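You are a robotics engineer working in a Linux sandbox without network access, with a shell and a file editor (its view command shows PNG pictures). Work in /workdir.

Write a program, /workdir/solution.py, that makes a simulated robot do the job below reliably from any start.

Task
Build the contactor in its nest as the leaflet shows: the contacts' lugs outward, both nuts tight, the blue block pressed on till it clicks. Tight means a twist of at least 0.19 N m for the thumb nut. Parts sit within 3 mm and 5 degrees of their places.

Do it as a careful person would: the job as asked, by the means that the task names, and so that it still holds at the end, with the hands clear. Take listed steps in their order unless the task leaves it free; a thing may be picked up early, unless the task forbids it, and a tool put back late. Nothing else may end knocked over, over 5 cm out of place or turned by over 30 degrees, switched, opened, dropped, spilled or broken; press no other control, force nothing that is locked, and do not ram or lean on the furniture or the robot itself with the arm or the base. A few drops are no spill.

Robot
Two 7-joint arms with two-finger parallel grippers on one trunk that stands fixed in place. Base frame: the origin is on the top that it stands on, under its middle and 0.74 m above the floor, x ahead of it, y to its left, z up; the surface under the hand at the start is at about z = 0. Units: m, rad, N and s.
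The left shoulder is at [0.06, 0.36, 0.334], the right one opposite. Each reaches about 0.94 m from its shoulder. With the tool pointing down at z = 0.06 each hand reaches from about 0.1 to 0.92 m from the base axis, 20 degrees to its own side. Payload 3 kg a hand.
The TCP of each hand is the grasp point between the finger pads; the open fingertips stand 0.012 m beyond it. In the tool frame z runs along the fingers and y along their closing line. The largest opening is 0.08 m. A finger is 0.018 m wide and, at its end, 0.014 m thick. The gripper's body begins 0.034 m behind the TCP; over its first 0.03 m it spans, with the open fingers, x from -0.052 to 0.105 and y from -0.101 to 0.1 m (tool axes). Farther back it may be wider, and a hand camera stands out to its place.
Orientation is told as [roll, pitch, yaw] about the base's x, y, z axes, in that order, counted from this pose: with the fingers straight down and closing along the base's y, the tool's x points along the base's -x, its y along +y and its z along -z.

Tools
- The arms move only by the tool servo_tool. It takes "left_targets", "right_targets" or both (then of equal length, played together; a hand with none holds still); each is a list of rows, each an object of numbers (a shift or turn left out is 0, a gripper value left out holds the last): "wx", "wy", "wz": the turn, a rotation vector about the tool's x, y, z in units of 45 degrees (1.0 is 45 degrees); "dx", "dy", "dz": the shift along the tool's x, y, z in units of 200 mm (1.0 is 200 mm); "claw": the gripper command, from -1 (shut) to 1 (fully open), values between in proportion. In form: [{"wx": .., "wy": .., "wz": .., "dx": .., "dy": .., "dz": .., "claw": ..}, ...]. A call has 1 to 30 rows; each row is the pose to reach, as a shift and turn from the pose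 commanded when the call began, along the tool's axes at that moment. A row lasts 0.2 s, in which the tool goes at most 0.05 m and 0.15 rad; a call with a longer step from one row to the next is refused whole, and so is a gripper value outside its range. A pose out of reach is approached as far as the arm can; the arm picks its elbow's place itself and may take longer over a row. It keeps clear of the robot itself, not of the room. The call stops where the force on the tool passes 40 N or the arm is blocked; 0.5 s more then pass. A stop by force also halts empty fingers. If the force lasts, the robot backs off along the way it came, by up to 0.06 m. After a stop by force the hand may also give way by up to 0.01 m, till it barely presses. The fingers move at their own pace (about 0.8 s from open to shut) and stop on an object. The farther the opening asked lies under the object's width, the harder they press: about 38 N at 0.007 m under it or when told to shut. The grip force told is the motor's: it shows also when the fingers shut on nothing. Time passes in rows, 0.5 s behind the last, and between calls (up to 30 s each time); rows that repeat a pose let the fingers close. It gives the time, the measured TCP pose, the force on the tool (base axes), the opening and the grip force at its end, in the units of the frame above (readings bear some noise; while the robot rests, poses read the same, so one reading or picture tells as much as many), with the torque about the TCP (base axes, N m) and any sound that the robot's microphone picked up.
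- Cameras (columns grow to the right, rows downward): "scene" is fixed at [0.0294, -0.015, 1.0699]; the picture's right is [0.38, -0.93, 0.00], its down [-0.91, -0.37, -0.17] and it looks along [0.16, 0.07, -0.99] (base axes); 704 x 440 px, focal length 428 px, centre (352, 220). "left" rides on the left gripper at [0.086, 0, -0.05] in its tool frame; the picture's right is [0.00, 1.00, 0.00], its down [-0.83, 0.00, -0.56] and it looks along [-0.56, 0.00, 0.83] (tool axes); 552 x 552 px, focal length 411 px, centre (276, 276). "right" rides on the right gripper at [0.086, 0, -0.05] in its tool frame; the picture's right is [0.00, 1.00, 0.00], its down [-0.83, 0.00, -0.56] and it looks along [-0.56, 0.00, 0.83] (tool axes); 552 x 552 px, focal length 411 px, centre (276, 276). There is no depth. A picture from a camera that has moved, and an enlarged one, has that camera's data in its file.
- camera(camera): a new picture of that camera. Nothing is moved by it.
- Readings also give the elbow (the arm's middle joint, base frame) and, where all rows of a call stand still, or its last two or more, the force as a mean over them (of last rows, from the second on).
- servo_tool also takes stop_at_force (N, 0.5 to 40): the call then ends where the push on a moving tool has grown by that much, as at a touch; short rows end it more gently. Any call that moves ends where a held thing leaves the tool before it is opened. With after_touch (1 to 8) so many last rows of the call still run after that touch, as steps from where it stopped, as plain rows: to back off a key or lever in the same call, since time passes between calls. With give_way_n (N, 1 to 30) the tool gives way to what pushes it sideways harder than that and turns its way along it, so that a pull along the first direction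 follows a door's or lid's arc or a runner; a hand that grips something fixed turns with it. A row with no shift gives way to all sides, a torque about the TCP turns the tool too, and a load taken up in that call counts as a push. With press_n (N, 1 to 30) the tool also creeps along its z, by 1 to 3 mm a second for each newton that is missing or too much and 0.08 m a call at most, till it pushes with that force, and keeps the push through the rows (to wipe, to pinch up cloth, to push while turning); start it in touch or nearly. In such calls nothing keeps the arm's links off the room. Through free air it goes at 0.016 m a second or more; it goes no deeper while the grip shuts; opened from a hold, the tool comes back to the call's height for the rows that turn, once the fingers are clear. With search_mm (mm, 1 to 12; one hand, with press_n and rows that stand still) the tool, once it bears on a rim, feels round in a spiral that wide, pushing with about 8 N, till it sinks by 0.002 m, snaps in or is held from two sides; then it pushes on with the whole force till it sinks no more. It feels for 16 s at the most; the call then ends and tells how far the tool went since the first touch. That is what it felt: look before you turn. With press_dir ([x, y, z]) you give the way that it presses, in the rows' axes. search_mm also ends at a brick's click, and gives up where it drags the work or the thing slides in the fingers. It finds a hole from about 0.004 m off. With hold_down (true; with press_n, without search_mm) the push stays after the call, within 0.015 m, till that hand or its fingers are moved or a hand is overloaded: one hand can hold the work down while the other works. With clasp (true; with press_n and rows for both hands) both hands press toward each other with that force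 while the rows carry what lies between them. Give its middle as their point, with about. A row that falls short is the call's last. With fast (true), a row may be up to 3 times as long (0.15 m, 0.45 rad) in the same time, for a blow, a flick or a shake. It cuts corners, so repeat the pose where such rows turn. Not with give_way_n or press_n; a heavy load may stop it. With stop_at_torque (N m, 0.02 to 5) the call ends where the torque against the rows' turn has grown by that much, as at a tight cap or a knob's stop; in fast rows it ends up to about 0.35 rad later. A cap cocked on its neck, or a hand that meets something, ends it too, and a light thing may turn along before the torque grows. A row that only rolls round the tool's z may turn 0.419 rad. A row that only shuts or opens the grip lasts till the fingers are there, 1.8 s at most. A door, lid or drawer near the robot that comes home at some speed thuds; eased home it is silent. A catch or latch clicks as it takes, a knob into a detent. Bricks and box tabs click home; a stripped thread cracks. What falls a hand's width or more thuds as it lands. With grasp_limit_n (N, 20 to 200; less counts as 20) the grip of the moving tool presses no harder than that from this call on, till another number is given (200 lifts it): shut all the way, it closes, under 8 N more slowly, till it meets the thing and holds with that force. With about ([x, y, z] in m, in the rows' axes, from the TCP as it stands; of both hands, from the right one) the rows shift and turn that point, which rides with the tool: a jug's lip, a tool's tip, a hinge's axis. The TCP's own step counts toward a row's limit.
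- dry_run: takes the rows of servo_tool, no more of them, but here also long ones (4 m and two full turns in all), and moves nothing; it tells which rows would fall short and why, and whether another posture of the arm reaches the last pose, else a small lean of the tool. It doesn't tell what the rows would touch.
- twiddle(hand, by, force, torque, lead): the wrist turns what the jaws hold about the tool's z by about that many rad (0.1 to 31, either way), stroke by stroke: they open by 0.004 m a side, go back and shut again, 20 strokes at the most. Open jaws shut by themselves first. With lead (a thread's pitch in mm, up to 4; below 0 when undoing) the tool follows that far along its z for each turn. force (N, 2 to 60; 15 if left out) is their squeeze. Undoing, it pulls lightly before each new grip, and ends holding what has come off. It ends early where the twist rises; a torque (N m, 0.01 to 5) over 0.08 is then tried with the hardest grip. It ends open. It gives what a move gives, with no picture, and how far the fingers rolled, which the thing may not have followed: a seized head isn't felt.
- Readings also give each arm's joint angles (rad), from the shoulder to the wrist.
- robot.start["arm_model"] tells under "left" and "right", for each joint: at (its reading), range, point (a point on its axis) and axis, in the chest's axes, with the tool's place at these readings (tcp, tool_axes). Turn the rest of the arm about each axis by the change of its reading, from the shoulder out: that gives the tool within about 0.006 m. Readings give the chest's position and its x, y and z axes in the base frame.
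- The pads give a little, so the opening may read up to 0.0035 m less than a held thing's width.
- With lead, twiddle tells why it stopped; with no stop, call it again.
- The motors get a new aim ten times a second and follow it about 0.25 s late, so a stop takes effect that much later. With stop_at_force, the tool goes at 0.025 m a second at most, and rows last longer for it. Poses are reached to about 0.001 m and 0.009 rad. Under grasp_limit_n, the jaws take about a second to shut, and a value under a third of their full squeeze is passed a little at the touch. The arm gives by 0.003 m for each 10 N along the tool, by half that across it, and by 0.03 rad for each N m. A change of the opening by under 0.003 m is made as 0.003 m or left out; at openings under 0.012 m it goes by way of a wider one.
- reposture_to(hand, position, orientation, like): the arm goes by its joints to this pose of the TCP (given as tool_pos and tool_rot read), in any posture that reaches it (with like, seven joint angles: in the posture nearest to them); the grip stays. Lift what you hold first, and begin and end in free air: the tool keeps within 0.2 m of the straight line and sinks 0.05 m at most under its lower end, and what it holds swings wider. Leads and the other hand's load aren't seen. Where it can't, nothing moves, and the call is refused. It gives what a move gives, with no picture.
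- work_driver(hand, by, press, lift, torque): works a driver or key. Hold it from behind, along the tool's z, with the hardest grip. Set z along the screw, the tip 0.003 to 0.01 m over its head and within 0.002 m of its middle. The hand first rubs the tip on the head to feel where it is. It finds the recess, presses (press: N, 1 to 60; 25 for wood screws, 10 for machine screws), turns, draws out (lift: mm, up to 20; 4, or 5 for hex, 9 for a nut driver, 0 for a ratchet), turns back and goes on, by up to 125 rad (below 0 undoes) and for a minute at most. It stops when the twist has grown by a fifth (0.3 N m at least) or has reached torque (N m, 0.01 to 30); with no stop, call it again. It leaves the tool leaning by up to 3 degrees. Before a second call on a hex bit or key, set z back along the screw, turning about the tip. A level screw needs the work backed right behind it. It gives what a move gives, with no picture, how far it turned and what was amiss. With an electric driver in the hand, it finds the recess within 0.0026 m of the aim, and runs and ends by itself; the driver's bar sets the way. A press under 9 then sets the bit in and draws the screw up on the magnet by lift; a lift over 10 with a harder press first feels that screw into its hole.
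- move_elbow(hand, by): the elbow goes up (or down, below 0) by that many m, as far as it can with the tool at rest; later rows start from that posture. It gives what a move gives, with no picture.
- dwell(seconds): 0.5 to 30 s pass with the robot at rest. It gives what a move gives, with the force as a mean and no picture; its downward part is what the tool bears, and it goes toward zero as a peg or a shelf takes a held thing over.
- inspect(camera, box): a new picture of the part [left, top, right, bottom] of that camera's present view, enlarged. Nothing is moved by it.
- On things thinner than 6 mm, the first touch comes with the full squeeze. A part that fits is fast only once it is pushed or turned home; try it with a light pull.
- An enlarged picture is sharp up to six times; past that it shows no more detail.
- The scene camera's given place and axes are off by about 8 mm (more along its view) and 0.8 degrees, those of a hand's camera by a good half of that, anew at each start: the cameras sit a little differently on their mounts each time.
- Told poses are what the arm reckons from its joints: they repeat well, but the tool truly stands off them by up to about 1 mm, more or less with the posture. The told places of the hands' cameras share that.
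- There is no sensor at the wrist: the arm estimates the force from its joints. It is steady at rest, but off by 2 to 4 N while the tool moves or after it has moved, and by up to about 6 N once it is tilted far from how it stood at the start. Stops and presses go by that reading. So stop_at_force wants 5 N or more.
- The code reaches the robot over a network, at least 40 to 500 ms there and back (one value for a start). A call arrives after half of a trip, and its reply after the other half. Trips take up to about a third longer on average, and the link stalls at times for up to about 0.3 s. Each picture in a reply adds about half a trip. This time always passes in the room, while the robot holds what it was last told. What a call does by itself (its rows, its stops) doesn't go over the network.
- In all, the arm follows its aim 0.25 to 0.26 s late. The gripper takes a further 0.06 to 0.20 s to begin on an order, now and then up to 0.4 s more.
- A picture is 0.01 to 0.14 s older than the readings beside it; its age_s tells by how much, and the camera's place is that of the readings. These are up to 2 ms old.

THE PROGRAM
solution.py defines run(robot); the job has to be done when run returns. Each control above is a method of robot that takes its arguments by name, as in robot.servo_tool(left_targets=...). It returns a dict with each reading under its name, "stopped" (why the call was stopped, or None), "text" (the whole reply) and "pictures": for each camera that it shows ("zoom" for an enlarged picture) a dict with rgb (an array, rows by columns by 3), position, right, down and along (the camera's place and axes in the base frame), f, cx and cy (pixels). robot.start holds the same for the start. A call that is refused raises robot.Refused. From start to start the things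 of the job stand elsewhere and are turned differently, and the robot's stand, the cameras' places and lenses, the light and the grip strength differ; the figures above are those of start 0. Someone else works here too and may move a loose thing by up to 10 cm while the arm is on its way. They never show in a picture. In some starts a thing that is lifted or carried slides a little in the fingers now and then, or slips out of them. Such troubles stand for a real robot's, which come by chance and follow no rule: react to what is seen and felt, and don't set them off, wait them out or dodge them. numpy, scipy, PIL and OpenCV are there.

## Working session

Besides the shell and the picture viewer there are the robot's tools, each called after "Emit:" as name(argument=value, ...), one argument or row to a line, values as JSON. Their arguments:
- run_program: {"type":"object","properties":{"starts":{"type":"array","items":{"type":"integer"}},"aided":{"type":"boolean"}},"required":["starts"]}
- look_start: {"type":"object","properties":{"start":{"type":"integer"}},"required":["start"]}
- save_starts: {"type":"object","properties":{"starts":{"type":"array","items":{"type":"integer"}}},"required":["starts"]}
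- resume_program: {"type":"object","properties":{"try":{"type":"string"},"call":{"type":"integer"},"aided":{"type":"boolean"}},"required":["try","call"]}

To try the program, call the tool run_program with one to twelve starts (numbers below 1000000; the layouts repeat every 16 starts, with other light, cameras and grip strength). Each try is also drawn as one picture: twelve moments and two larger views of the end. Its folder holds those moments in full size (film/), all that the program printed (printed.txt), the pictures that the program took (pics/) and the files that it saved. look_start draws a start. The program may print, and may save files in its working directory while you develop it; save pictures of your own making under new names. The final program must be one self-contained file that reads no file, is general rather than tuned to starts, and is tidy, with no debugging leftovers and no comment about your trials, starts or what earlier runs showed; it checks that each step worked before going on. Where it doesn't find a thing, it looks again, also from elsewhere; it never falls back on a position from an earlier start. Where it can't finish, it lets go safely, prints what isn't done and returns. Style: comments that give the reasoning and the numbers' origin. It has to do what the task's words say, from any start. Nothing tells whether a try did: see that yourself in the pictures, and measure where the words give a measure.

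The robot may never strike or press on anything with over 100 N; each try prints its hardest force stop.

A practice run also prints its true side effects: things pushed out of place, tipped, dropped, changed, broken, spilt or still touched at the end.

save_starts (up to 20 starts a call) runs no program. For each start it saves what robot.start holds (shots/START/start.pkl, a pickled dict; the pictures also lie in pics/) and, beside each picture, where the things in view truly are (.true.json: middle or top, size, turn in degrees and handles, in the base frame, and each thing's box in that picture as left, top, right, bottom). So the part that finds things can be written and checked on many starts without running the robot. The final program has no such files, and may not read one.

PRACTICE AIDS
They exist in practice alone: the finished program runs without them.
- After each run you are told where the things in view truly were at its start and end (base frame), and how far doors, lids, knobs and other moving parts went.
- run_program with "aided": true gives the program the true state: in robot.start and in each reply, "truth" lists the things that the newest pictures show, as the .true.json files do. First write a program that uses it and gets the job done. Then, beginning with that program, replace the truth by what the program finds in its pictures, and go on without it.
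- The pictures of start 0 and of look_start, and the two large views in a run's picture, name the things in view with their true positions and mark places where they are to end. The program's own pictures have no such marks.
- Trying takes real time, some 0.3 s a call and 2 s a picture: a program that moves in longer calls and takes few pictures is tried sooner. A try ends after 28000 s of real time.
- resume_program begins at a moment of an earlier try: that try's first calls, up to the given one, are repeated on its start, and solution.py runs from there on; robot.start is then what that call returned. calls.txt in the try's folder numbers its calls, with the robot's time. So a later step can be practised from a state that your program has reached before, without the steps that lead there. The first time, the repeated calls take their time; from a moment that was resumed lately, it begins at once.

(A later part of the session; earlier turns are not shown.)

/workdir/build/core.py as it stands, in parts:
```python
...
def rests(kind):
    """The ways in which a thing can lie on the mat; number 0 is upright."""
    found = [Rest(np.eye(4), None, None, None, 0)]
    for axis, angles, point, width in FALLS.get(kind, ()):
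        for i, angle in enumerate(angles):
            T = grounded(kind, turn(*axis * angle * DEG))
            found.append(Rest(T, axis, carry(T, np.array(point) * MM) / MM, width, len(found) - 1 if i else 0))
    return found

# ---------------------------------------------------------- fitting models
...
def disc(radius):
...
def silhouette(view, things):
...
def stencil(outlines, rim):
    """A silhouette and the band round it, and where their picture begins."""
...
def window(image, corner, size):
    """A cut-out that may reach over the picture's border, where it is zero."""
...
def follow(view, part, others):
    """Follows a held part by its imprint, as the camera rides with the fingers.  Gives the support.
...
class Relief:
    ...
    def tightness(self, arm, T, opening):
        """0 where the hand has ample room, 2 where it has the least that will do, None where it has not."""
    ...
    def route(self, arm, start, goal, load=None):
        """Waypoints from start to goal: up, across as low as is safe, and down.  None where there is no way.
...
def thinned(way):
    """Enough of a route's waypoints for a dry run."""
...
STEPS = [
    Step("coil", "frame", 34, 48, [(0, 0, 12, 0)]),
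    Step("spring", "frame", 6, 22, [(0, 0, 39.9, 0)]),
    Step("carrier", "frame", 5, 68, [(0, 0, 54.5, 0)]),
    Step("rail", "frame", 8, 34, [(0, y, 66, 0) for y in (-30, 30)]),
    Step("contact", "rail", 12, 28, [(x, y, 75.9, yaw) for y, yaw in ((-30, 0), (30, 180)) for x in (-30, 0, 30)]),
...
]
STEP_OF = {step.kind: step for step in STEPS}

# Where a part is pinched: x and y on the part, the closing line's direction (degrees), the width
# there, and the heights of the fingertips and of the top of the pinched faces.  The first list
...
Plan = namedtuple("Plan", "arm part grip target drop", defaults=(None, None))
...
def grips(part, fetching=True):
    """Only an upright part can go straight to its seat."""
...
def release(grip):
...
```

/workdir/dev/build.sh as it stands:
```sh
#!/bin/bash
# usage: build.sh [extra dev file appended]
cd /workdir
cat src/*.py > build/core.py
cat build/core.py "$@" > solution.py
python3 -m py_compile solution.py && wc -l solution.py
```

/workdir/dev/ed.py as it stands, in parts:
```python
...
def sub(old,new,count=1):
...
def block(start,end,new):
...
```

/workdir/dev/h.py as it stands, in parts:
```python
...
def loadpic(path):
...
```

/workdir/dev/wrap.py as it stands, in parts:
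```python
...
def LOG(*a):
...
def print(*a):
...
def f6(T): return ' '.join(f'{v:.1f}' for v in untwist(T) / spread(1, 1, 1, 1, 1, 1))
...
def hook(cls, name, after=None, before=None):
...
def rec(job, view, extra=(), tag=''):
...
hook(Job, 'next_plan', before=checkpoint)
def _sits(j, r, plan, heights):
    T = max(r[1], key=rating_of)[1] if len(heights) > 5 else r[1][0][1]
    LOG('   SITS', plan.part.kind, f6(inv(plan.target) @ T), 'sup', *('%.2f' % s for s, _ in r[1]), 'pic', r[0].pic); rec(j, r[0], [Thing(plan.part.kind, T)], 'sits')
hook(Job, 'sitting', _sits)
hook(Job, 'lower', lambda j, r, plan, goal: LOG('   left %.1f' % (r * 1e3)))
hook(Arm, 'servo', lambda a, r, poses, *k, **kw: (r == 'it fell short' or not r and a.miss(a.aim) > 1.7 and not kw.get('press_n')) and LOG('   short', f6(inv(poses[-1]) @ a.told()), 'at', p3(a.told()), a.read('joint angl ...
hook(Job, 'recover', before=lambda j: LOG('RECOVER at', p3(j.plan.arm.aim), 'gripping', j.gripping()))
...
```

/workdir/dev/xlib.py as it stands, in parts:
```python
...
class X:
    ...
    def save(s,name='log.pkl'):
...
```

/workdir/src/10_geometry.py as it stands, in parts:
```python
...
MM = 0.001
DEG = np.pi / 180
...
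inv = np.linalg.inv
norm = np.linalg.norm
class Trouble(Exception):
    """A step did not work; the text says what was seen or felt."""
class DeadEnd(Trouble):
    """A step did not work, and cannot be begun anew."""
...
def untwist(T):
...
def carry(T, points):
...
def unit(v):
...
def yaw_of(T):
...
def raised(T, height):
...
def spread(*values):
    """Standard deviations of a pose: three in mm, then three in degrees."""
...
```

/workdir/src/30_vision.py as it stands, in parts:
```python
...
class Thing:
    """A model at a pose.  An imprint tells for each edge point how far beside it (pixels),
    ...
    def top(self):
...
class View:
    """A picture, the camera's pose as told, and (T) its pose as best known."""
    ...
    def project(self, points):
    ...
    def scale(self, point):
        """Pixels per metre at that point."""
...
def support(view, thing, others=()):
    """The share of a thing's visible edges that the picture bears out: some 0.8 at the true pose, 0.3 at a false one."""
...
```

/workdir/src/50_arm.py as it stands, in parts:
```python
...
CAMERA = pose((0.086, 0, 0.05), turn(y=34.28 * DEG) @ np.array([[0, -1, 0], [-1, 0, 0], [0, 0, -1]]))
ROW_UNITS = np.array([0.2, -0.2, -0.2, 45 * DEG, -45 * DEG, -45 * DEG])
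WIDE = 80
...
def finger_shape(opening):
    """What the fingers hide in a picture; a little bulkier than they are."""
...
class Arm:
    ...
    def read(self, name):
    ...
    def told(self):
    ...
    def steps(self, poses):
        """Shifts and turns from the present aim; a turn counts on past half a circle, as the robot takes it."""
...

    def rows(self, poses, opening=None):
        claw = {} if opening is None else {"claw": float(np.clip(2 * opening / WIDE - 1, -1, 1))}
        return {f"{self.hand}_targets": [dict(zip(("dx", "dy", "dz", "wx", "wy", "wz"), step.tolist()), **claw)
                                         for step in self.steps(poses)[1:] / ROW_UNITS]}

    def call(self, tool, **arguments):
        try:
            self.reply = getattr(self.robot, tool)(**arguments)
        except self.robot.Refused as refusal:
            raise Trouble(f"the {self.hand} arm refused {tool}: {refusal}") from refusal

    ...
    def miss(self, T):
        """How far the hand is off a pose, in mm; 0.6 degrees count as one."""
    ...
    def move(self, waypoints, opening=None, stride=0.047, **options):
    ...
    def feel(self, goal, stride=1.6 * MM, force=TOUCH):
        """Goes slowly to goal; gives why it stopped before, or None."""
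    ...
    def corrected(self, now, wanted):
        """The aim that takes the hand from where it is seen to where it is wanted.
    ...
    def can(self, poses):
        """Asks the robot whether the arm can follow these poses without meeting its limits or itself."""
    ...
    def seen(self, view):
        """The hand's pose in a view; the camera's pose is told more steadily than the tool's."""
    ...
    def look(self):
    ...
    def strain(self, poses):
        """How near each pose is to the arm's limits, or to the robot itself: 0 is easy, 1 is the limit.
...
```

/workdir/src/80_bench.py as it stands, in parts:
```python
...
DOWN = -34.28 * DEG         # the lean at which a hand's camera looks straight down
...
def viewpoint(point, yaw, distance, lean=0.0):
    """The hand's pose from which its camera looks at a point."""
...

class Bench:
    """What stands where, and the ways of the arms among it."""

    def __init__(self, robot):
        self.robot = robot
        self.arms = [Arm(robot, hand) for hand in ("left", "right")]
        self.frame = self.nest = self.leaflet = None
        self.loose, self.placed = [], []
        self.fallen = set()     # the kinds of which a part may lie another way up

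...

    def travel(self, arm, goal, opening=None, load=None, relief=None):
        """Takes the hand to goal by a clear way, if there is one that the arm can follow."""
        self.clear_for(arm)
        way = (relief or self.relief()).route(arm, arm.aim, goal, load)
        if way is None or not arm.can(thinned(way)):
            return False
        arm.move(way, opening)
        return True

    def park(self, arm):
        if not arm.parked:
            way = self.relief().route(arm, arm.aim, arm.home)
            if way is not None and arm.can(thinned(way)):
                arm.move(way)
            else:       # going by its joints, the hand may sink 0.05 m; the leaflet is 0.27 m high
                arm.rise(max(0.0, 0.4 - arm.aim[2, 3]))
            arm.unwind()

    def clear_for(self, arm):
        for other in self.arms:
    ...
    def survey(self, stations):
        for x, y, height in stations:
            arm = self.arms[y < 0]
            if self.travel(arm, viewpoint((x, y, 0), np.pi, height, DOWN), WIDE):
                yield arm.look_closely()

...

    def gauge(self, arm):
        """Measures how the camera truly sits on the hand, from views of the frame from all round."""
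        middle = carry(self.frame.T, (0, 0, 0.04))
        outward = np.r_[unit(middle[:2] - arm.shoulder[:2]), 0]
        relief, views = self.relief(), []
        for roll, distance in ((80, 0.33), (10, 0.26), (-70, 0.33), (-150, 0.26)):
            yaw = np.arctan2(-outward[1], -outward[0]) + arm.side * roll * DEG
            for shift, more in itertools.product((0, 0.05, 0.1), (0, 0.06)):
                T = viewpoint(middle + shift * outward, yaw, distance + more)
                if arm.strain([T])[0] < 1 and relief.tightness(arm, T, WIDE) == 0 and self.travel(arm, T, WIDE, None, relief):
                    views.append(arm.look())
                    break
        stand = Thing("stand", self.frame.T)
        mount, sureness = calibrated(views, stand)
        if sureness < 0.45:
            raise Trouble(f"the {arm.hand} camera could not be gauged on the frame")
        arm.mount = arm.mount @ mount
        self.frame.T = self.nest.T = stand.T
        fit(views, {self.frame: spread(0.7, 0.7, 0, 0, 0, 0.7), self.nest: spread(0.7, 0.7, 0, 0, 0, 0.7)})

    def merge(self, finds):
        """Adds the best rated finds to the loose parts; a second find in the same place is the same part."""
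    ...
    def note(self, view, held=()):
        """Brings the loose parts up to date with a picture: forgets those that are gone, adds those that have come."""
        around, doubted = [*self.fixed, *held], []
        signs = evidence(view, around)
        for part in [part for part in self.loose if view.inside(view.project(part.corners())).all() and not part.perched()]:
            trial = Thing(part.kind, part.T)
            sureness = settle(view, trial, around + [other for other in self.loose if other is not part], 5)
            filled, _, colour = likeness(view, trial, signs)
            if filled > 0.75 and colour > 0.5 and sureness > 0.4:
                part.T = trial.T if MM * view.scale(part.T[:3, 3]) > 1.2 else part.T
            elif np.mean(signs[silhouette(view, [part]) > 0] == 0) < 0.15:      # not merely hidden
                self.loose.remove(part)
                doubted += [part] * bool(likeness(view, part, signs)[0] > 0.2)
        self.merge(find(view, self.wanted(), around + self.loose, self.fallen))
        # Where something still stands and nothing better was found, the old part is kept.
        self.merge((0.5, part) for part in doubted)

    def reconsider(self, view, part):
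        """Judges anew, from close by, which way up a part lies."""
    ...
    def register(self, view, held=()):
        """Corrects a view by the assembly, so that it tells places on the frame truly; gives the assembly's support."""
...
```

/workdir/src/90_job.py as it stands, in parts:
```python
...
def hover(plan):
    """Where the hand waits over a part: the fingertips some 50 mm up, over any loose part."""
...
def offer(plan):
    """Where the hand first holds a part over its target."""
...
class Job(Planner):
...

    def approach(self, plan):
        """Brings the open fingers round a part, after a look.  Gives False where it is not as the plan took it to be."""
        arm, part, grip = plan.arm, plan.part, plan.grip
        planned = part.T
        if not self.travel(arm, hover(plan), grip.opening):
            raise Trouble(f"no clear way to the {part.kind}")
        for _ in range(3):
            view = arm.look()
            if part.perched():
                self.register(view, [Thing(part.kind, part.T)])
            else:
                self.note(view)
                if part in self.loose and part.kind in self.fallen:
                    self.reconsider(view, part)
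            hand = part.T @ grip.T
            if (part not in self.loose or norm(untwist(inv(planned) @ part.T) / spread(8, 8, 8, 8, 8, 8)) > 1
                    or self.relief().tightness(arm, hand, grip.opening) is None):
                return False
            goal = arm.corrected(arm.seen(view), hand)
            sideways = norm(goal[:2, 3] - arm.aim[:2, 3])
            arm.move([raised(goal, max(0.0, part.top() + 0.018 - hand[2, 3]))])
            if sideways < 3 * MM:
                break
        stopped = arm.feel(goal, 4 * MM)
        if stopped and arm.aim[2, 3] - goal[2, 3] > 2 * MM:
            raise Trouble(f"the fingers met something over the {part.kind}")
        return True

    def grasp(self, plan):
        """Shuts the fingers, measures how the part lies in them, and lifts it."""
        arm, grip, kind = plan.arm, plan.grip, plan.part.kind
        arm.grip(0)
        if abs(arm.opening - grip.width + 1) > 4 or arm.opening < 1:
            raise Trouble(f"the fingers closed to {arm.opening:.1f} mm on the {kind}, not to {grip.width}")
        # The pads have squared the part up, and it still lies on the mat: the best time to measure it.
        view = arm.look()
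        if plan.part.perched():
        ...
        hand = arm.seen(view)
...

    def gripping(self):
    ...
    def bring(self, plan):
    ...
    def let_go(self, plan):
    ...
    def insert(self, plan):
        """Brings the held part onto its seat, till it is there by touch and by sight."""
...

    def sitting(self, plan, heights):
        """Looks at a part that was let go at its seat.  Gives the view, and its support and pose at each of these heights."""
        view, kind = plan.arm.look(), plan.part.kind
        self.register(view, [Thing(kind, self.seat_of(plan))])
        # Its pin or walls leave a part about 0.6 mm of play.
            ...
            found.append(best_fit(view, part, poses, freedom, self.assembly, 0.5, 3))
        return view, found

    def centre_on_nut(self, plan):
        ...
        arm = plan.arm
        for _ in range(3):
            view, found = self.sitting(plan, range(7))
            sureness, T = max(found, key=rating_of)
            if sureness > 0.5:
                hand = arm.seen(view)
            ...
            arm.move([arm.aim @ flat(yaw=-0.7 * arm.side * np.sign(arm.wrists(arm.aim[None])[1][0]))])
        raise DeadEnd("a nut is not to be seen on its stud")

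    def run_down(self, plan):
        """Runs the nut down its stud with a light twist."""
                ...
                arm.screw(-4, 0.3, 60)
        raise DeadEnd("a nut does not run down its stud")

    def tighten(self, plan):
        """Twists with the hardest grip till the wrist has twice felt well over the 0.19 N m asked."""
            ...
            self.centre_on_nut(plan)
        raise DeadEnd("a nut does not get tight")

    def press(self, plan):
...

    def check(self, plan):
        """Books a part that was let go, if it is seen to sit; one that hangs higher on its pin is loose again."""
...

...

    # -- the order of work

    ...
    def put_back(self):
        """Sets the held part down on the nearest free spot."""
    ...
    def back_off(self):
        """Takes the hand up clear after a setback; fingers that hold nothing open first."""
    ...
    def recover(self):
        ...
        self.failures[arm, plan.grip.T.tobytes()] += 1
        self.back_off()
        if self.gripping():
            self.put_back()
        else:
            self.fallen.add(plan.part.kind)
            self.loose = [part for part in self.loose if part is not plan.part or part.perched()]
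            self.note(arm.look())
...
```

View /workdir/runs/027_start12/film.png

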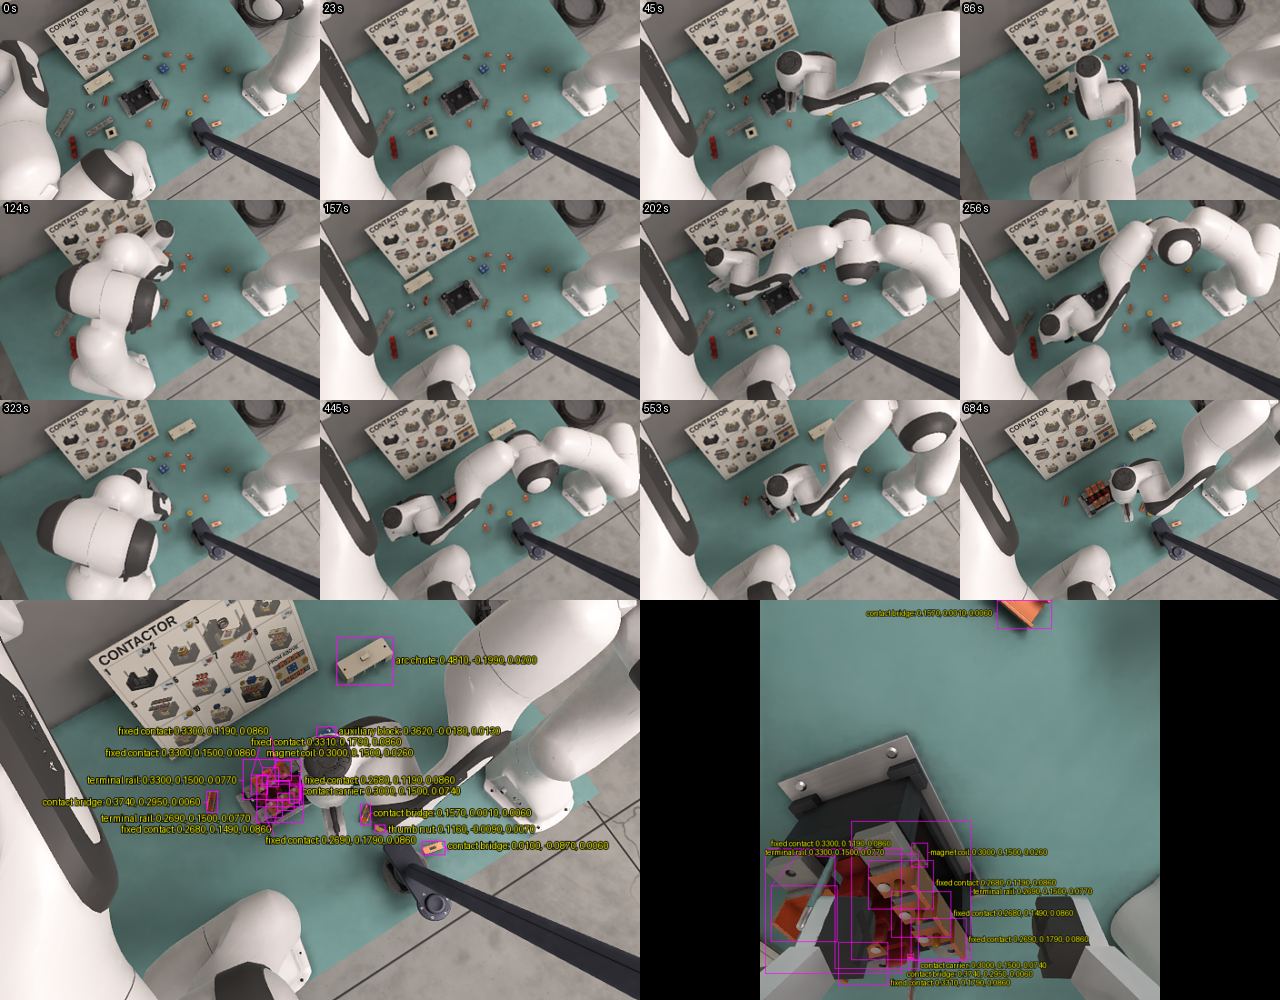

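```bash
cd /workdir && sed -n 148,166p runs/027_start14/dev.log | cut -c1-230; sed -n 205,222p runs/027_start13/dev.log | grep -v short | cut -c1-170;  sed -n 66,86p runs/027_start7/dev.log | grep -v short | cut -c1-170; grep -h "took" runs/027*/dev.log | awk '{for(i=1;i<=NF;i++) if($i=="z") print $(i+1)}' | sort -n | awk '{a[NR]=$1} END{print a[1],a[int(NR*.05)],a[int(NR/2)],a[int(NR*.95)],a[NR]}'
```

```text
 279    held -0.3 -0.2 -3.2 -0.1 -0.5 -2.0 sup 0.71 open 63.4 pic 78
 279       off 0.1 -0.8 10.0 -0.2 0.3 -0.1 frame sup 0.80 F [0.1, -1.9, -0.6]
 281    held -0.3 -0.2 -3.2 -0.1 -0.5 -2.0 sup 0.72 open 63.4 pic 79
 281       off -0.2 0.1 10.9 -0.0 -0.2 -0.1 frame sup 0.79 F [0.1, -2.2, 0.5]
 282    [servo_tool stopped: stopped in row 8 (right hand): the force on the tool changed by as much as was asked; the ]
 283    held -0.4 -0.2 -3.2 -0.1 -0.7 -2.0 sup 0.74 open 63.4 pic 80
 283       off 0.4 0.1 0.1 -0.3 -0.0 -0.0 frame sup 0.80 F [1.1, 2.6, 4.2]
 283    left 0.1
 286    SITS rail 0.4 0.4 -0.0 -0.2 0.0 -0.3 sup 0.81 0.54 0.26 0.27 0.26 pic 81
 286 checkpoint cpu 72
 288    short 1.1 3.9 -2.3 -0.3 0.0 -0.1 at (399,-384,678) 180d [0.15, -0.464, -0.133, 1.613, -0.061, 1.991, 0.007]
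 289    short 1.1 3.8 -2.5 -0.3 -0.1 -0.0 at (399,-384,678) 180d [0.15, -0.464, -0.133, 1.613, -0.061, 1.991, 0.005]
 290    short 1.1 3.8 -2.4 -0.3 -0.1 -0.0 at (399,-384,678) 180d [0.15, -0.464, -0.133, 1.613, -0.061, 1.991, 0.005]
 293 PICK rail left (275,485,0) 34d w 25.9 hand (279,488,18) -146d tilt 30 -> MAT (300,300,0) 30d drop None rest 0 0
 298    [servo_tool stopped: stopped in row 6 (left hand): the force on the tool changed by as much as was asked; the c]
 298 >> Setback: the fingers met something over the rail
 298 RECOVER at (281,488,25) -146d tilt 30 gripping False
 301 >>   File "solution.py", line 1937, in add_part
    self.recover() if self.plan else self.carry_out(self.next_plan(step))
 378    took -0.2 -0.0 0.6 -0.4 0.1 1.1 z 0.5 sup 0.97 open 20.4 pic 114
 385    held -0.6 -0.0 0.5 -0.4 0.2 1.1 sup 0.92 open 20.4 pic 115
 385 >> Setback: the spot for the contact is not bare
 385 RECOVER at (134,-128,41) -30d tilt 15 gripping True
 393    held -0.7 0.0 0.4 -0.4 0.2 1.2 sup 1.00 open 20.4 pic 116
 395    [servo_tool stopped: stopped in row 5 (left hand): the force on the tool changed by as much as was asked; the c]
 180    took -0.3 -0.4 0.0 -0.3 -0.1 -0.0 z 0.9 sup 0.88 open 73.6 pic 53
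 187    held -0.3 -0.4 0.8 -0.1 -0.1 0.1 sup 0.80 open 73.6 pic 54
 187 >> Setback: the spot for the carrier is not bare
 187 RECOVER at (460,260,53) -0d gripping True
 192    [servo_tool stopped: stopped in row 14 (right hand): the held thing left the tool; the commanded pose is now th]
 192 >> Setback: the right arm stopped on its way: stopped in row 14 (right hand): the held thing left the tool; the commanded pose is now the measured one
 192 RECOVER at (324,240,53) -60d gripping False
 195    new carrier (328,237,0) 32d rest 0 pic 55
-0.5 -0.0 0.5 1.1 14.3
```

```bash
cd /workdir && ls runs/027_start14/pics | tail -8; tail -12 runs/027_start14/calls.txt; python3 - <<'E'
from PIL import Image
import glob
fs=sorted(glob.glob('/workdir/runs/027_start14/pics/*.png'))[-2:]
print(fs)
im=Image.new('RGB',(1104,552))
for i,f in enumerate(fs): im.paste(Image.open(f).convert('RGB'),(552*i,0))
im.save('/workdir/view/a.png')
E
```

```text
320_right.json
320_right.png
323_right.json
323_right.png
334_left.json
334_left.png
339_left.json
339_left.png
290 461.6 s servo_tool
291 462.9 s reposture_to
292 463.2 s dry_run
293 463.9 s dry_run
294 464.3 s dry_run
295 470.0 s servo_tool
296 470.3 s camera
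297 471.8 s servo_tool
298 473.8 s servo_tool
299 474.8 s servo_tool
300 476.9 s servo_tool
301 477.1 s camera
['/workdir/runs/027_start14/pics/334_left.png', '/workdir/runs/027_start14/pics/339_left.png']
```

View /workdir/view/a.png

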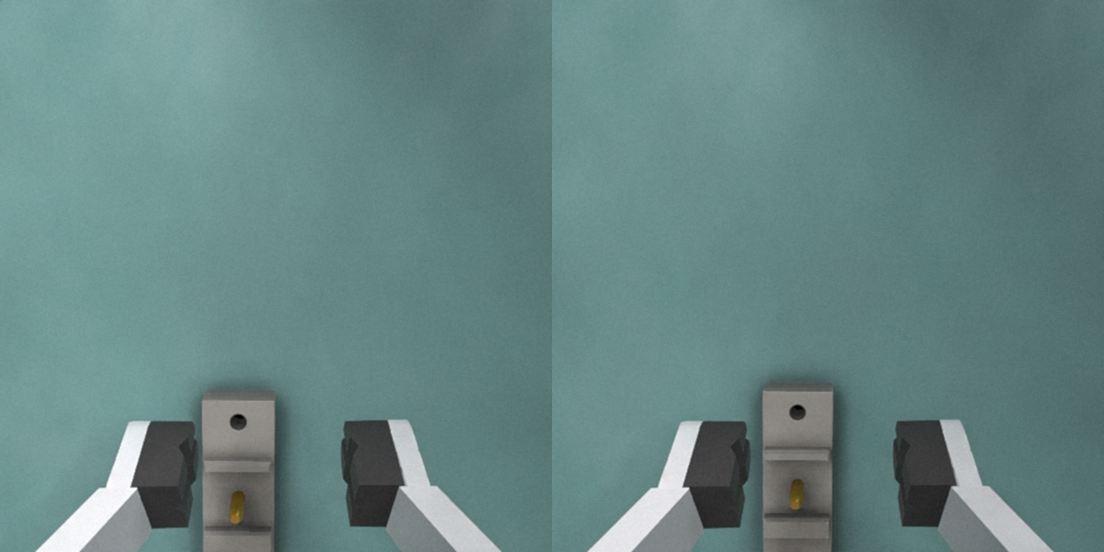

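```bash
cd /workdir && cat > dev/t_expo.py <<'E'
exec(open('/workdir/dev/h.py').read())
p=loadpic('runs/027_start14/pics/334_left.png')
for step in STEPS:
    k=step.kind
    for r in range(len(rests(k))):
        part=Thing(k,rests(k)[r].T); res={}
        for g in grips(part):
            H=hover(Plan(None,part,g)); v=View(p); v.T=H@CAMERA
            v.fingers=[Thing('fingers',H,shape=finger_shape(round(g.opening)))]
            v.size=np.array([552,552])
            inner,_,corner=stencil([v.project(carry(part.T,h)) for h in part.shape.hulls],1)
            free=np.float32(cv2.dilate(silhouette(v,v.fingers),disc(3))==0)
            e=window(free,corner,inner.shape[::-1])[inner>0].mean()
            lean=round(np.arcsin(-H[2,0])/DEG)
            res.setdefault(lean,[]).append(e)
        print(k,r,' '.join(f'{l}:{min(v):.2f}' for l,v in sorted(res.items())))
E
python3 dev/t_expo.py
```

```text
coil 0 -60:0.99 -55:1.00 -48:1.00 -40:1.00 -30:1.00 -15:1.00 0:1.00 15:1.00 27:1.00
coil 1 -50:1.00 -30:1.00 -15:1.00 0:1.00 15:1.00 30:1.00
spring 0 -55:1.00 -48:1.00 -40:1.00 -30:1.00 -15:1.00 0:1.00 15:1.00 27:1.00
spring 1 -50:1.00 -30:1.00 -15:1.00 0:1.00 15:1.00 30:1.00
carrier 0 -60:0.37 -55:0.44 -48:0.54 -40:0.66 -30:0.80 -15:0.98 0:1.00 15:0.88 27:0.74
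carrier 1 -50:1.00 -30:1.00 -15:1.00 0:1.00 15:1.00 30:1.00
rail 0 -60:0.47 -55:0.50 -48:0.32 -40:0.44 -30:0.61 -15:0.77 0:0.47 15:0.21 27:0.05
rail 1 -50:0.75 -30:0.75 -15:0.85 0:0.97 15:1.00 30:0.94
contact 0 -60:0.34 -55:0.35 -48:0.42 -40:0.67 -30:0.96 -15:1.00 0:1.00 15:1.00 27:1.00
contact 1 -50:1.00 -30:1.00 -15:1.00 0:1.00 15:1.00 30:1.00
contact 2 -50:1.00 -30:1.00 -15:1.00 0:1.00 15:1.00 30:1.00
contact 3 -50:0.42 -30:0.41 -15:0.94 0:1.00 15:1.00 30:1.00
contact 4 -50:0.42 -30:0.41 -15:0.94 0:1.00 15:1.00 30:1.00
bridge 0 -48:1.00 -40:1.00 -30:1.00 -15:1.00 0:1.00 15:1.00 27:1.00
bridge 1 -50:1.00 -30:1.00 -15:1.00 0:1.00 15:1.00 30:1.00
bridge 2 -50:1.00 -30:1.00 -15:1.00 0:1.00 15:1.00 30:1.00
bridge 3 -50:1.00 -30:1.00 -15:1.00 0:1.00 15:1.00 30:1.00
chute 0 -60:0.14 -55:0.18 -48:0.25 -40:0.35 -30:0.51 -15:0.68 0:0.41 15:0.15 27:0.01
chute 1 -50:0.21 -30:0.38 -15:0.62 0:0.81 15:0.85 30:0.71
nut 0 -55:1.00 -48:1.00 -40:1.00 -30:1.00 -15:1.00 0:1.00 15:1.00 27:1.00
nut 1 -50:1.00 -30:1.00 -15:1.00 0:1.00 15:1.00 30:1.00
nut 2 -50:1.00 -30:1.00 -15:1.00 0:1.00 15:1.00 30:1.00
block 0 -60:1.00 -55:1.00 -48:1.00 -40:1.00 -30:1.00 -15:1.00 0:1.00 15:1.00 27:1.00
block 1 -50:1.00 -30:1.00 -15:1.00 0:1.00 15:1.00 30:1.00
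block 2 -50:1.00 -30:1.00 -15:1.00 0:1.00 15:1.00 30:1.00
block 3 -50:1.00 -30:1.00 -15:1.00 0:1.00 15:1.00 30:1.00
```

```bash
cd /workdir && cp -r src /tmp/src_027 && python3 - <<'E'
import sys; sys.path.insert(0,'/workdir/dev')
from ed import *
sub("arm = self.arms[y < 0]","arm = self.arms[int(y < 0)]")
block("    def travel(self, arm, goal,","    def park(self",'''    def travel(self, arm, goal, opening=None, load=None, relief=None):
        """Takes the hand to goal by a clear way, if there is one that the arm can follow."""
        self.clear_for(arm)
        way = (relief or self.relief()).route(arm, arm.aim, goal, load)
        if way is None or not arm.can(thinned(way)):
            return False
        arm.move(way, opening)
        arm.aim = arm.told()        # the robot rounds each aim, and that would add up
        return True

    def look_from(self, arm, poses):
        """A view from the first of these poses that the hand has reach and ample room for, or None."""
        relief = self.relief()
        for T in poses:
            if arm.strain([T])[0] < 1 and relief.tightness(arm, T, WIDE) == 0 and self.travel(arm, T, WIDE, None, relief):
                return arm.look()
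        return None

''')
block("    def gauge(self, arm):","        arm.mount = arm.mount @ mount",'''    def gauge(self, arm):
        """Measures how the camera truly sits on the hand, from views of the frame from all round."""
        middle = carry(self.frame.T, (0, 0, 0.04))
        outward = np.r_[unit(middle[:2] - arm.shoulder[:2]), 0]
        inward = np.arctan2(-outward[1], -outward[0])
        for rolls in ((80, 10, -70, -150), (-120, -40, 40, 100)):
            views = [self.look_from(arm, (viewpoint(middle + shift * outward, inward + arm.side * roll * DEG, distance + more)
                                          for shift in (0, 0.05, 0.1) for more in (0, 0.06)))
                     for roll, distance in zip(rolls, (0.33, 0.26, 0.33, 0.26))]
            views, stand = list(filter(None, views)), Thing("stand", self.frame.T)
            mount, sureness = calibrated(views, stand)
            if sureness > 0.45:
                break
        else:
            raise Trouble(f"the {arm.hand} camera could not be gauged on the frame")
''')
sub('''        """Brings the loose parts up to date with a picture: forgets those that are gone, adds those that have come."""
        around, doubted = [*self.fixed, *held], []''','''        """Brings the loose parts up to date with a picture: forgets those that are gone, adds those that have come.

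        Gives those that it shows to be still there.
        """
        around, sure, doubted = [*self.fixed, *held], [], []''')
sub('''                part.T = trial.T if MM * view.scale(part.T[:3, 3]) > 1.2 else part.T
''','''                part.T = trial.T if MM * view.scale(part.T[:3, 3]) > 1.2 else part.T
                sure.append(part)
''')
sub('''        self.merge((0.5, part) for part in doubted)
''','''        self.merge((0.5, part) for part in doubted)
        return sure
''')
block("    def approach(self, plan):","    def grasp(self",'''    def sight(self, view, part):
        """Brings a part's pose up to date; says whether the view showed enough to tell that, or that it is gone."""
        if part.perched():
            return self.register(view, [Thing(part.kind, part.T)]) > 0.3
        sure = part in self.note(view)
        if part in self.loose and part.kind in self.fallen:
            self.reconsider(view, part)
        return sure or part not in self.loose

    def stand_over(self, plan):
        if not self.travel(plan.arm, hover(plan), plan.grip.opening):
            raise Trouble(f"no clear way to the {plan.part.kind}")
        return plan.arm.look()

    def approach(self, plan):
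        """Brings the open fingers round a part, after a look.  Gives False where it is not as the plan took it to be."""
        arm, part, grip = plan.arm, plan.part, plan.grip
        planned = part.T

        def as_planned():
            return (part in self.loose and norm(untwist(inv(planned) @ part.T) / spread(8, 8, 8, 8, 8, 8)) < 1
                    and self.relief().tightness(arm, part.T @ grip.T, grip.opening) is not None)

        view = self.stand_over(plan)
        if not self.sight(view, part):      # a leaning hand has a long part half out of its view
            wider = self.look_from(arm, round_about(carry(part.T, part.shape.middle), yaw_of(arm.aim), 0.24))
            if wider:
                self.sight(wider, part)
                view = as_planned() and self.stand_over(plan)
        for _ in range(3):
            if not as_planned():
                return False
            hand = part.T @ grip.T
            goal = arm.corrected(arm.seen(view), hand)
            sideways = norm(goal[:2, 3] - arm.aim[:2, 3])
            arm.move([raised(goal, max(0.0, part.top() + 0.018 - hand[2, 3]))])
            if sideways < 3 * MM:
                break
            view = arm.look()
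            self.sight(view, part)
        stopped = arm.feel(goal, 4 * MM)
        if stopped and arm.aim[2, 3] - goal[2, 3] > 2 * MM:
            raise Trouble(f"the fingers met something over the {part.kind}")
        return True

''')
sub('''class Bench:
''','''def round_about(point, yaw, distance):
    """Viewpoints of a point, beginning with those that are nearest to this heading and distance."""
    return (viewpoint(point, yaw + roll, distance + more, lean)
            for roll in (0, 0.7, -0.7, 1.5, -1.5) for more in (0, 0.07) for lean in (-15 * DEG, DOWN))


class Bench:
''')
block("    def check(self, plan):","    # -- the order of work",'''    def check(self, plan, fastened):
        """Books a part that has left the fingers, if it is seen to sit; one that hangs higher on its pin is loose again."""
        arm, kind, perched = plan.arm, plan.part.kind, []
        view = arm.look()
        for roll in (0.6, -1.2, 2, None):
            (sureness, T), *higher = found = self.sitting(plan, view, (0, 3.5, 6, 9, 12))
            perched.append(max(higher if fastened else found, key=rating_of))
            # The spring's bright wire shows its edges poorly.
            if fastened and sureness > max(0.45 if kind == "spring" else 0.55, perched[-1][0] - 0.05):
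                part = Thing(kind, T)
                part.seat = plan.target
                self.placed.append(part)
                return True
            if roll:
                view = self.look_from(arm, round_about(plan.target[:3, 3], yaw_of(arm.aim) + roll, 0.18)) or arm.look()
        sureness, T = max(perched, key=rating_of)
        self.loose += [Thing(kind, T)] * (sureness > 0.55)
        return False

    def build_in(self, plan):
        kind = plan.part.kind
        self.bring(plan)
        plan.arm.sounds.clear()
        self.insert(plan)
        if kind == "nut":
            self.fasten(plan)
        if kind == "block":
            self.press(plan)
        self.let_go(plan)
        if not self.check(plan, True):
            raise (DeadEnd if kind in FASTENED else Trouble)(f"the {kind} is not to be seen sitting in its place")

''')
sub('''    def sitting(self, plan, heights):
        """Looks at a part that was let go at its seat.  Gives the view, and its support and pose at each of these heights."""
        view, kind = plan.arm.look(), plan.part.kind
''','''    def sitting(self, plan, view, heights):
        """For a part that was let go at its seat: its support and pose at each of these heights (mm)."""
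        kind = plan.part.kind
''')
sub("        return view, found\n","        return found\n")
sub('''            view, found = self.sitting(plan, range(7))
            sureness, T = max(found, key=rating_of)
''','''            view = arm.look()
            sureness, T = max(self.sitting(plan, view, range(7)), key=rating_of)
''')
sub('raise DeadEnd("a nut is not','raise Trouble("a nut is not')
sub('raise DeadEnd("a nut does not run','raise Trouble("a nut does not run')
sub('''        raise DeadEnd("a nut does not get tight")
''','''        raise Trouble("a nut does not get tight")

    def fasten(self, plan):
        try:
            self.run_down(plan)
            self.tighten(plan)
        except Trouble as trouble:      # a nut that is on its thread cannot be lifted off for a new start
            raise DeadEnd(trouble) from None
''')
block("        self.back_off()\n        if self.gripping():\n            self.put_back()\n        else:","            self.fallen.add(plan.part.kind)\n            self.loose = [",'''        over_seat = self.inside is not None and plan.drop is not None and norm((arm.aim - offer(plan))[:2, 3]) < 0.03
        self.back_off()
        if self.gripping():
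            self.put_back()
        elif not (over_seat and self.check(plan, plan.part.kind not in FASTENED)):
''')
sub('''STEP_OF = {step.kind: step for step in STEPS}
''','''STEP_OF = {step.kind: step for step in STEPS}
FASTENED = ("nut", "block")     # these take a twist or a push; the others sit by their weight
''')
# dev hooks
sub('''def _sits(j, r, plan, heights):
    T = max(r[1], key=rating_of)[1] if len(heights) > 5 else r[1][0][1]
    LOG('   SITS', plan.part.kind, f6(inv(plan.target) @ T), 'sup', *('%.2f' % s for s, _ in r[1]), 'pic', r[0].pic); rec(j, r[0], [Thing(plan.part.kind, T)], 'sits')''','''def _sits(j, r, plan, view, heights):
    T = max(r, key=rating_of)[1] if len(heights) > 5 else r[0][1]
    LOG('   SITS', plan.part.kind, f6(inv(plan.target) @ T), 'sup', *('%.2f' % s for s, _ in r), 'pic', view.pic); rec(j, view, [Thing(plan.part.kind, T)], 'sits')
_cal = calibrated
def calibrated(views, stand):
    r = _cal(views, stand); LOG('   calibrated', len(views), *('%.2f' % support(v, stand) for v in views)); return r
hook(Job, 'sight', lambda j, r, view, part: r or LOG('   not sighted', part.kind, 'pic', view.pic))''')
sub("not r and a.miss(a.aim) > 1.7 and","not r and a.miss(a.aim) > 3.5 and")
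E
grep -n "fastened" src/*
```

```text
src/90_job.py:385:    def check(self, plan, fastened):
src/90_job.py:391:            perched.append(max(higher if fastened else found, key=rating_of))
src/90_job.py:393:            if fastened and sureness > max(0.45 if kind == "spring" else 0.55, perched[-1][0] - 0.05):
```

```bash
cd /workdir && python3 - <<'E'
import sys; sys.path.insert(0,'/workdir/dev')
from ed import *
sub('''                view = as_planned() and self.stand_over(plan)
        for _ in range(3):
''','''                view = self.stand_over(plan) if as_planned() else wider
        for last in (False, False, True):
''')
sub('''            if sideways < 3 * MM:
                break
            view = arm.look()''','''            if sideways < 3 * MM or last:
                break
            view = arm.look()''')
sub('''    def check(self, plan, fastened):
        """Books a part that has left the fingers, if it is seen to sit; one that hangs higher on its pin is loose again."""''','''    def check(self, plan, done):
        """Books a part that has left the fingers, if it is seen to sit and nothing else is to be done to it.

        One that hangs higher on its pin, or is not fastened, is loose again.
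        """''')
sub("higher if fastened else","higher if done else")
sub("if fastened and sureness","if done and sureness")
block("    def rows(self, poses, opening=None):","    def call(self",'''    def rows(self, poses, opening=None):
        """The fingers wait for three rows, as a way begins by rising clear."""
        rows = [dict(zip(("dx", "dy", "dz", "wx", "wy", "wz"), step.tolist())) for step in self.steps(poses)[1:] / ROW_UNITS]
        for row in rows[min(3, len(rows) - 1):] if opening is not None else ():
            row["claw"] = float(np.clip(2 * opening / WIDE - 1, -1, 1))
        return {f"{self.hand}_targets": rows}

''')
E
cat > dev/opt.py <<'E'

# dev experiment: the fingers open early over the seat, once for each kind
_done = set()
_lower = Job.lower
def lower(j, plan, goal):
    k = plan.part.kind
    if k not in _done:
        _done.add(k); LOG('TEST early release', k)
        plan.arm.grip(max(0, plan.grip.width) + 3); plan.arm.grip(max(0, plan.grip.width) + 3)
        j.inside = j.inside
        if k != 'contact':
            plan.arm.grip(max(1, plan.grip.width - 7))
        else:
            plan.arm.grip(0)
        if j.gripping(): LOG('TEST still gripping', plan.arm.opening)
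    return _lower(j, plan, goal)
Job.lower = lower
E
dev/build.sh dev/wrap.py dev/opt.py; sed -i 's/pic.: 2/pic: 2/' dev/h.py
```

```text
2151 solution.py
```

```bash
cd /workdir && cat > dev/opt.py <<'E'

# dev experiment: the fingers open early over the seat, once for each kind, to practise the recovery
_done = set()
_lower = Job.lower; _gripping = Job.gripping
def lower(j, plan, goal):
    k = plan.part.kind
    if k not in _done:
        _done.add(k); LOG('TEST early release', k)
        plan.arm.grip(release(plan.grip)); j._lost = j.inside
        raise Trouble('test release')
    return _lower(j, plan, goal)
Job.lower = lower
Job.gripping = lambda j: _gripping(j) and j.inside is not getattr(j, '_lost', None)
E
dev/build.sh dev/wrap.py dev/opt.py; cp dev/opt.py dev/opt_release.py
```

```text
2147 solution.py
```

Emit:
run_program(
  starts=[2,9,13,15],
  aided=true,
)

```text
start 2: the program ran to its end; ended at 1227 s after 703 calls; force stops 0; side effects: none; picture: runs/028_start2/film.png
truly, at the start (base frame, m): magnet coil middle [0.417, 0.327, 0.014], turned -18.0 degrees; return spring middle [0.394, 0.081, 0.007], turned -88.0 degrees; contact carrier middle [0.108, 0.214, 0.02], turned 100.0 degrees; contact bridge middle [0.448, -0.237, 0.006], turned 48.0 degrees; contact bridge middle [0.343, -0.218, 0.006], turned 97.0 degrees; contact bridge middle [0.188, -0.266, 0.006], turned 83.0 degrees; terminal rail middle [0.227, 0.334, 0.011], turned 110.0 degrees; fixed contact middle [0.178, 0.109, 0.01], turned -171.0 degrees; fixed contact middle [0.136, 0.015, 0.01], turned -167.0 degrees; fixed contact middle [0.407, -0.122, 0.01], turned -145.0 degrees; terminal rail middle [0.251, 0.204, 0.011], turned 166.0 degrees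; fixed contact middle [0.255, -0.377, 0.01], turned 102.0 degrees; fixed contact middle [0.184, -0.207, 0.01], turned -129.0 degrees; fixed contact middle [0.405, -0.068, 0.01], turned 75.0 degrees; arc chute middle [0.39, 0.199, 0.02], turned 60.0 degrees; thumb nut middle [0.523, -0.242, 0.007], turned -80.0 degrees
truly, at the end (base frame, m): contact bridge middle [0.3, 0.08, 0.089], turned 90.0 degrees; contact bridge middle [0.3, 0.05, 0.089], turned 90.0 degrees; terminal rail middle [0.33, 0.05, 0.077], turned 90.0 degrees; fixed contact middle [0.269, 0.079, 0.085], turned -90.0 degrees; fixed contact middle [0.269, 0.05, 0.085], turned -90.0 degrees; fixed contact middle [0.331, 0.08, 0.086], turned 89.0 degrees; terminal rail middle [0.27, 0.05, 0.077], turned -90.0 degrees; fixed contact middle [0.33, 0.05, 0.086], turned 90.0 degrees; fixed contact middle [0.269, 0.02, 0.085], turned -91.0 degrees; fixed contact middle [0.33, 0.02, 0.086], turned 89.0 degrees; arc chute middle [0.299, 0.05, 0.095], turned 90.0 degrees; thumb nut middle [0.3, -0.008, 0.115], turned -131.0 degrees; thumb nut middle [0.3, 0.108, 0.115], turned -179.0 degrees; auxiliary block middle [0.299, 0.05, 0.121], turned -91.0 degrees
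Setback: test release
Setback: test release
Setback: test release
Setback: test release
Setback: the right arm stopped on its way: stopped in row 4 (right hand): the held thing left the tool; the commanded pose is now the measured one
Setback: test release
Setback: test release
Setback: test release
Setback: test release
Setback: test release
BUILT

start 9: the program ran to its end; ended at 1572 s after 1533 calls; force stops 0; side effects: none; picture: runs/028_start9/film.png
truly, at the start (base frame, m): magnet coil middle [0.457, -0.114, 0.014], turned -99.0 degrees; return spring middle [0.362, -0.184, 0.007], turned 97.0 degrees; contact carrier middle [0.259, 0.202, 0.02], turned -38.0 degrees; contact bridge middle [0.305, -0.23, 0.006], turned -115.0 degrees; contact bridge middle [0.211, -0.243, 0.006], turned 21.0 degrees; terminal rail middle [0.138, 0.201, 0.011], turned 87.0 degrees; fixed contact middle [0.172, 0.051, 0.01], turned 178.0 degrees; fixed contact middle [0.19, -0.439, 0.01], turned 163.0 degrees; terminal rail middle [0.335, 0.329, 0.011], turned 19.0 degrees; fixed contact middle [0.356, -0.297, 0.01], turned -168.0 degrees; fixed contact middle [0.173, -0.113, 0.01], turned 16.0 degrees; fixed contact middle [0.416, 0.001, 0.01], turned -81.0 degrees; arc chute middle [0.421, 0.186, 0.02], turned -13.0 degrees; thumb nut middle [0.13, -0.144, 0.007], turned 175.0 degrees; thumb nut middle [0.248, -0.322, 0.007], turned 82.0 degrees; auxiliary block middle [0.348, -0.427, 0.013], turned -165.0 degrees
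truly, at the end (base frame, m): contact carrier middle [0.3, -0.05, 0.074], turned -90.0 degrees; contact bridge middle [0.299, -0.066, 0.086], turned 90.0 degrees; contact bridge middle [0.3, -0.05, 0.091], turned 90.0 degrees; contact bridge middle [0.301, -0.021, 0.088], turned -90.0 degrees; terminal rail middle [0.271, -0.05, 0.077], turned 90.0 degrees; fixed contact middle [0.332, -0.079, 0.086], turned 90.0 degrees; fixed contact middle [0.332, -0.019, 0.086], turned 91.0 degrees; fixed contact middle [0.332, -0.049, 0.086], turned 90.0 degrees; terminal rail middle [0.331, -0.05, 0.077], turned 90.0 degrees; fixed contact middle [0.269, -0.08, 0.086], turned -91.0 degrees; fixed contact middle [0.27, -0.05, 0.086], turned -90.0 degrees; fixed contact middle [0.27, -0.02, 0.086], turned -89.0 degrees; arc chute middle [0.421, 0.186, 0.02], turned -13.0 degrees; thumb nut middle [0.13, -0.144, 0.007], turned 175.0 degrees; thumb nut middle [0.248, -0.322, 0.007], turned 82.0 degrees; auxiliary block middle [0.348, -0.427, 0.013], turned -165.0 degrees
Setback: test release
Setback: test release
Setback: test release
Setback: test release
Setback: test release
Setback: test release
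Setback: the bridge stops 6 mm over its seat
Setback: the bridge stops 6 mm over its seat
Setback: the bridge stops 6 mm over its seat
Setback: the bridge stops 3 mm over its seat
Setback: no bridge is to be seen on the mat
Setback: no bridge is to be seen on the mat
Setback: no bridge is to be seen on the mat
Setback: no bridge is to be seen on the mat
Setback: no bridge is to be seen on the mat
Setback: no bridge is to be seen on the mat
Setback: no bridge is to be seen on the mat
Setback: no bridge is to be seen on the mat
NOT FINISHED no further bridge could be built in

start 13: the program ran to its end; ended at 1460 s after 861 calls; force stops 0; side effects: none; picture: runs/028_start13/film.png
truly, at the start (base frame, m): magnet coil middle [0.253, 0.105, 0.014], turned 87.0 degrees; return spring middle [0.358, -0.195, 0.007], turned -79.0 degrees; contact carrier middle [0.097, 0.189, 0.02], turned 87.0 degrees; contact bridge middle [0.289, -0.269, 0.006], turned 112.0 degrees; contact bridge middle [0.113, -0.151, 0.006], turned -147.0 degrees; contact bridge middle [0.45, -0.435, 0.006], turned 23.0 degrees; terminal rail middle [0.435, 0.297, 0.011], turned -36.0 degrees; fixed contact middle [0.111, -0.051, 0.01], turned -71.0 degrees; fixed contact middle [0.128, 0.038, 0.01], turned 18.0 degrees; fixed contact middle [0.42, -0.14, 0.01], turned -36.0 degrees; terminal rail middle [0.205, -0.013, 0.011], turned -87.0 degrees; fixed contact middle [0.421, 0.007, 0.01], turned -106.0 degrees; fixed contact middle [0.16, -0.246, 0.01], turned 93.0 degrees; fixed contact middle [0.235, -0.433, 0.01], turned 18.0 degrees; arc chute middle [0.352, 0.151, 0.02], turned -58.0 degrees; thumb nut middle [0.22, -0.18, 0.007], turned -162.0 degrees
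truly, at the end (base frame, m): return spring middle [0.3, -0.049, 0.047], turned -86.0 degrees; contact bridge middle [0.299, -0.049, 0.089], turned 90.0 degrees; contact bridge middle [0.299, -0.079, 0.089], turned -90.0 degrees; contact bridge middle [0.299, -0.02, 0.089], turned 90.0 degrees; terminal rail middle [0.27, -0.05, 0.077], turned -90.0 degrees; fixed contact middle [0.269, -0.049, 0.086], turned -90.0 degrees; fixed contact middle [0.331, -0.02, 0.085], turned 90.0 degrees; fixed contact middle [0.269, -0.019, 0.086], turned -90.0 degrees; terminal rail middle [0.33, -0.049, 0.077], turned -90.0 degrees; fixed contact middle [0.269, -0.079, 0.086], turned -90.0 degrees; fixed contact middle [0.331, -0.049, 0.085], turned 91.0 degrees; fixed contact middle [0.33, -0.079, 0.085], turned 91.0 degrees; arc chute middle [0.299, -0.05, 0.095], turned -90.0 degrees; thumb nut middle [0.3, 0.008, 0.115], turned 154.0 degrees; thumb nut middle [0.3, -0.108, 0.115], turned -57.0 degrees; auxiliary block middle [0.299, -0.05, 0.121], turned 89.0 degrees
Setback: test release
Setback: test release
Setback: the right arm stopped on its way: stopped in row 4 (right hand): the held thing left the tool; the commanded pose is now the measured one
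Setback: test release
Setback: test release
Setback: test release
Setback: the left arm stopped on its way: stopped in row 4 (left hand): the held thing left the tool; the commanded pose is now the measured one
Setback: test release
Setback: test release
Setback: test release
Setback: the left arm stopped on its way: stopped in row 5 (left hand): the held thing left the tool; the commanded pose is now the measured one
Setback: the right arm stopped on its way: stopped in row 9 (right hand): the held thing left the tool; the commanded pose is now the measured one
Setback: test release
BUILT

start 15: the program ran to its end; ended at 1589 s after 1028 calls; force stops 1, the hardest at 40 N; side effects: none; picture: runs/028_start15/film.png
truly, at the start (base frame, m): magnet coil middle [0.359, 0.233, 0.014], turned 73.0 degrees; return spring middle [0.506, 0.366, 0.007], turned -43.0 degrees; contact carrier middle [0.288, 0.372, 0.02], turned 83.0 degrees; contact bridge middle [0.391, 0.01, 0.006], turned -124.0 degrees; contact bridge middle [0.37, -0.076, 0.006], turned -172.0 degrees; contact bridge middle [0.114, 0.047, 0.006], turned 44.0 degrees; terminal rail middle [0.275, 0.529, 0.011], turned 146.0 degrees; fixed contact middle [0.273, -0.306, 0.01], turned 25.0 degrees; fixed contact middle [0.447, -0.077, 0.01], turned -99.0 degrees; fixed contact middle [0.201, 0.078, 0.01], turned -113.0 degrees; terminal rail middle [0.166, 0.243, 0.011], turned -74.0 degrees; fixed contact middle [0.503, -0.257, 0.01], turned -95.0 degrees; fixed contact middle [0.182, -0.148, 0.01], turned 104.0 degrees; arc chute middle [0.45, 0.208, 0.02], turned -70.0 degrees; thumb nut middle [0.254, -0.233, 0.007], turned 53.0 degrees; thumb nut middle [0.136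, -0.009, 0.007], turned 111.0 degrees
truly, at the end (base frame, m): contact carrier middle [0.3, 0.1, 0.074], turned 90.0 degrees; contact bridge middle [0.391, 0.01, 0.006], turned -124.0 degrees; contact bridge middle [0.443, 0.262, 0.006], turned -179.0 degrees; contact bridge middle [0.301, 0.085, 0.086], turned 90.0 degrees; terminal rail middle [0.33, 0.1, 0.077], turned -90.0 degrees; fixed contact middle [0.332, 0.13, 0.086], turned 91.0 degrees; fixed contact middle [0.269, 0.129, 0.086], turned -90.0 degrees; fixed contact middle [0.27, 0.069, 0.086], turned -90.0 degrees; terminal rail middle [0.271, 0.1, 0.077], turned -90.0 degrees; fixed contact middle [0.27, 0.099, 0.086], turned -90.0 degrees; fixed contact middle [0.331, 0.07, 0.086], turned 91.0 degrees; fixed contact middle [0.332, 0.1, 0.086], turned 89.0 degrees; arc chute middle [0.282, -0.121, 0.02], turned -120.0 degrees; thumb nut middle [0.136, -0.009, 0.007], turned 111.0 degrees; auxiliary block middle [0.361, -0.18, 0.013], turned 90.0 degrees
Setback: the chute has turned in the fingers
Setback: test release
Setback: test release
Setback: test release
Setback: test release
Setback: test release
Setback: test release
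Setback: the bridge stops 3 mm over its seat
Setback: the bridge stops 7 mm over its seat
Setback: the bridge stops 7 mm over its seat
Setback: the bridge stops 5 mm over its seat
Setback: the bridge stops 5 mm over its seat
Setback: the bridge stops 5 mm over its seat
Setback: the bridge stops 9 mm over its seat
NOT FINISHED no further bridge could be built in
```

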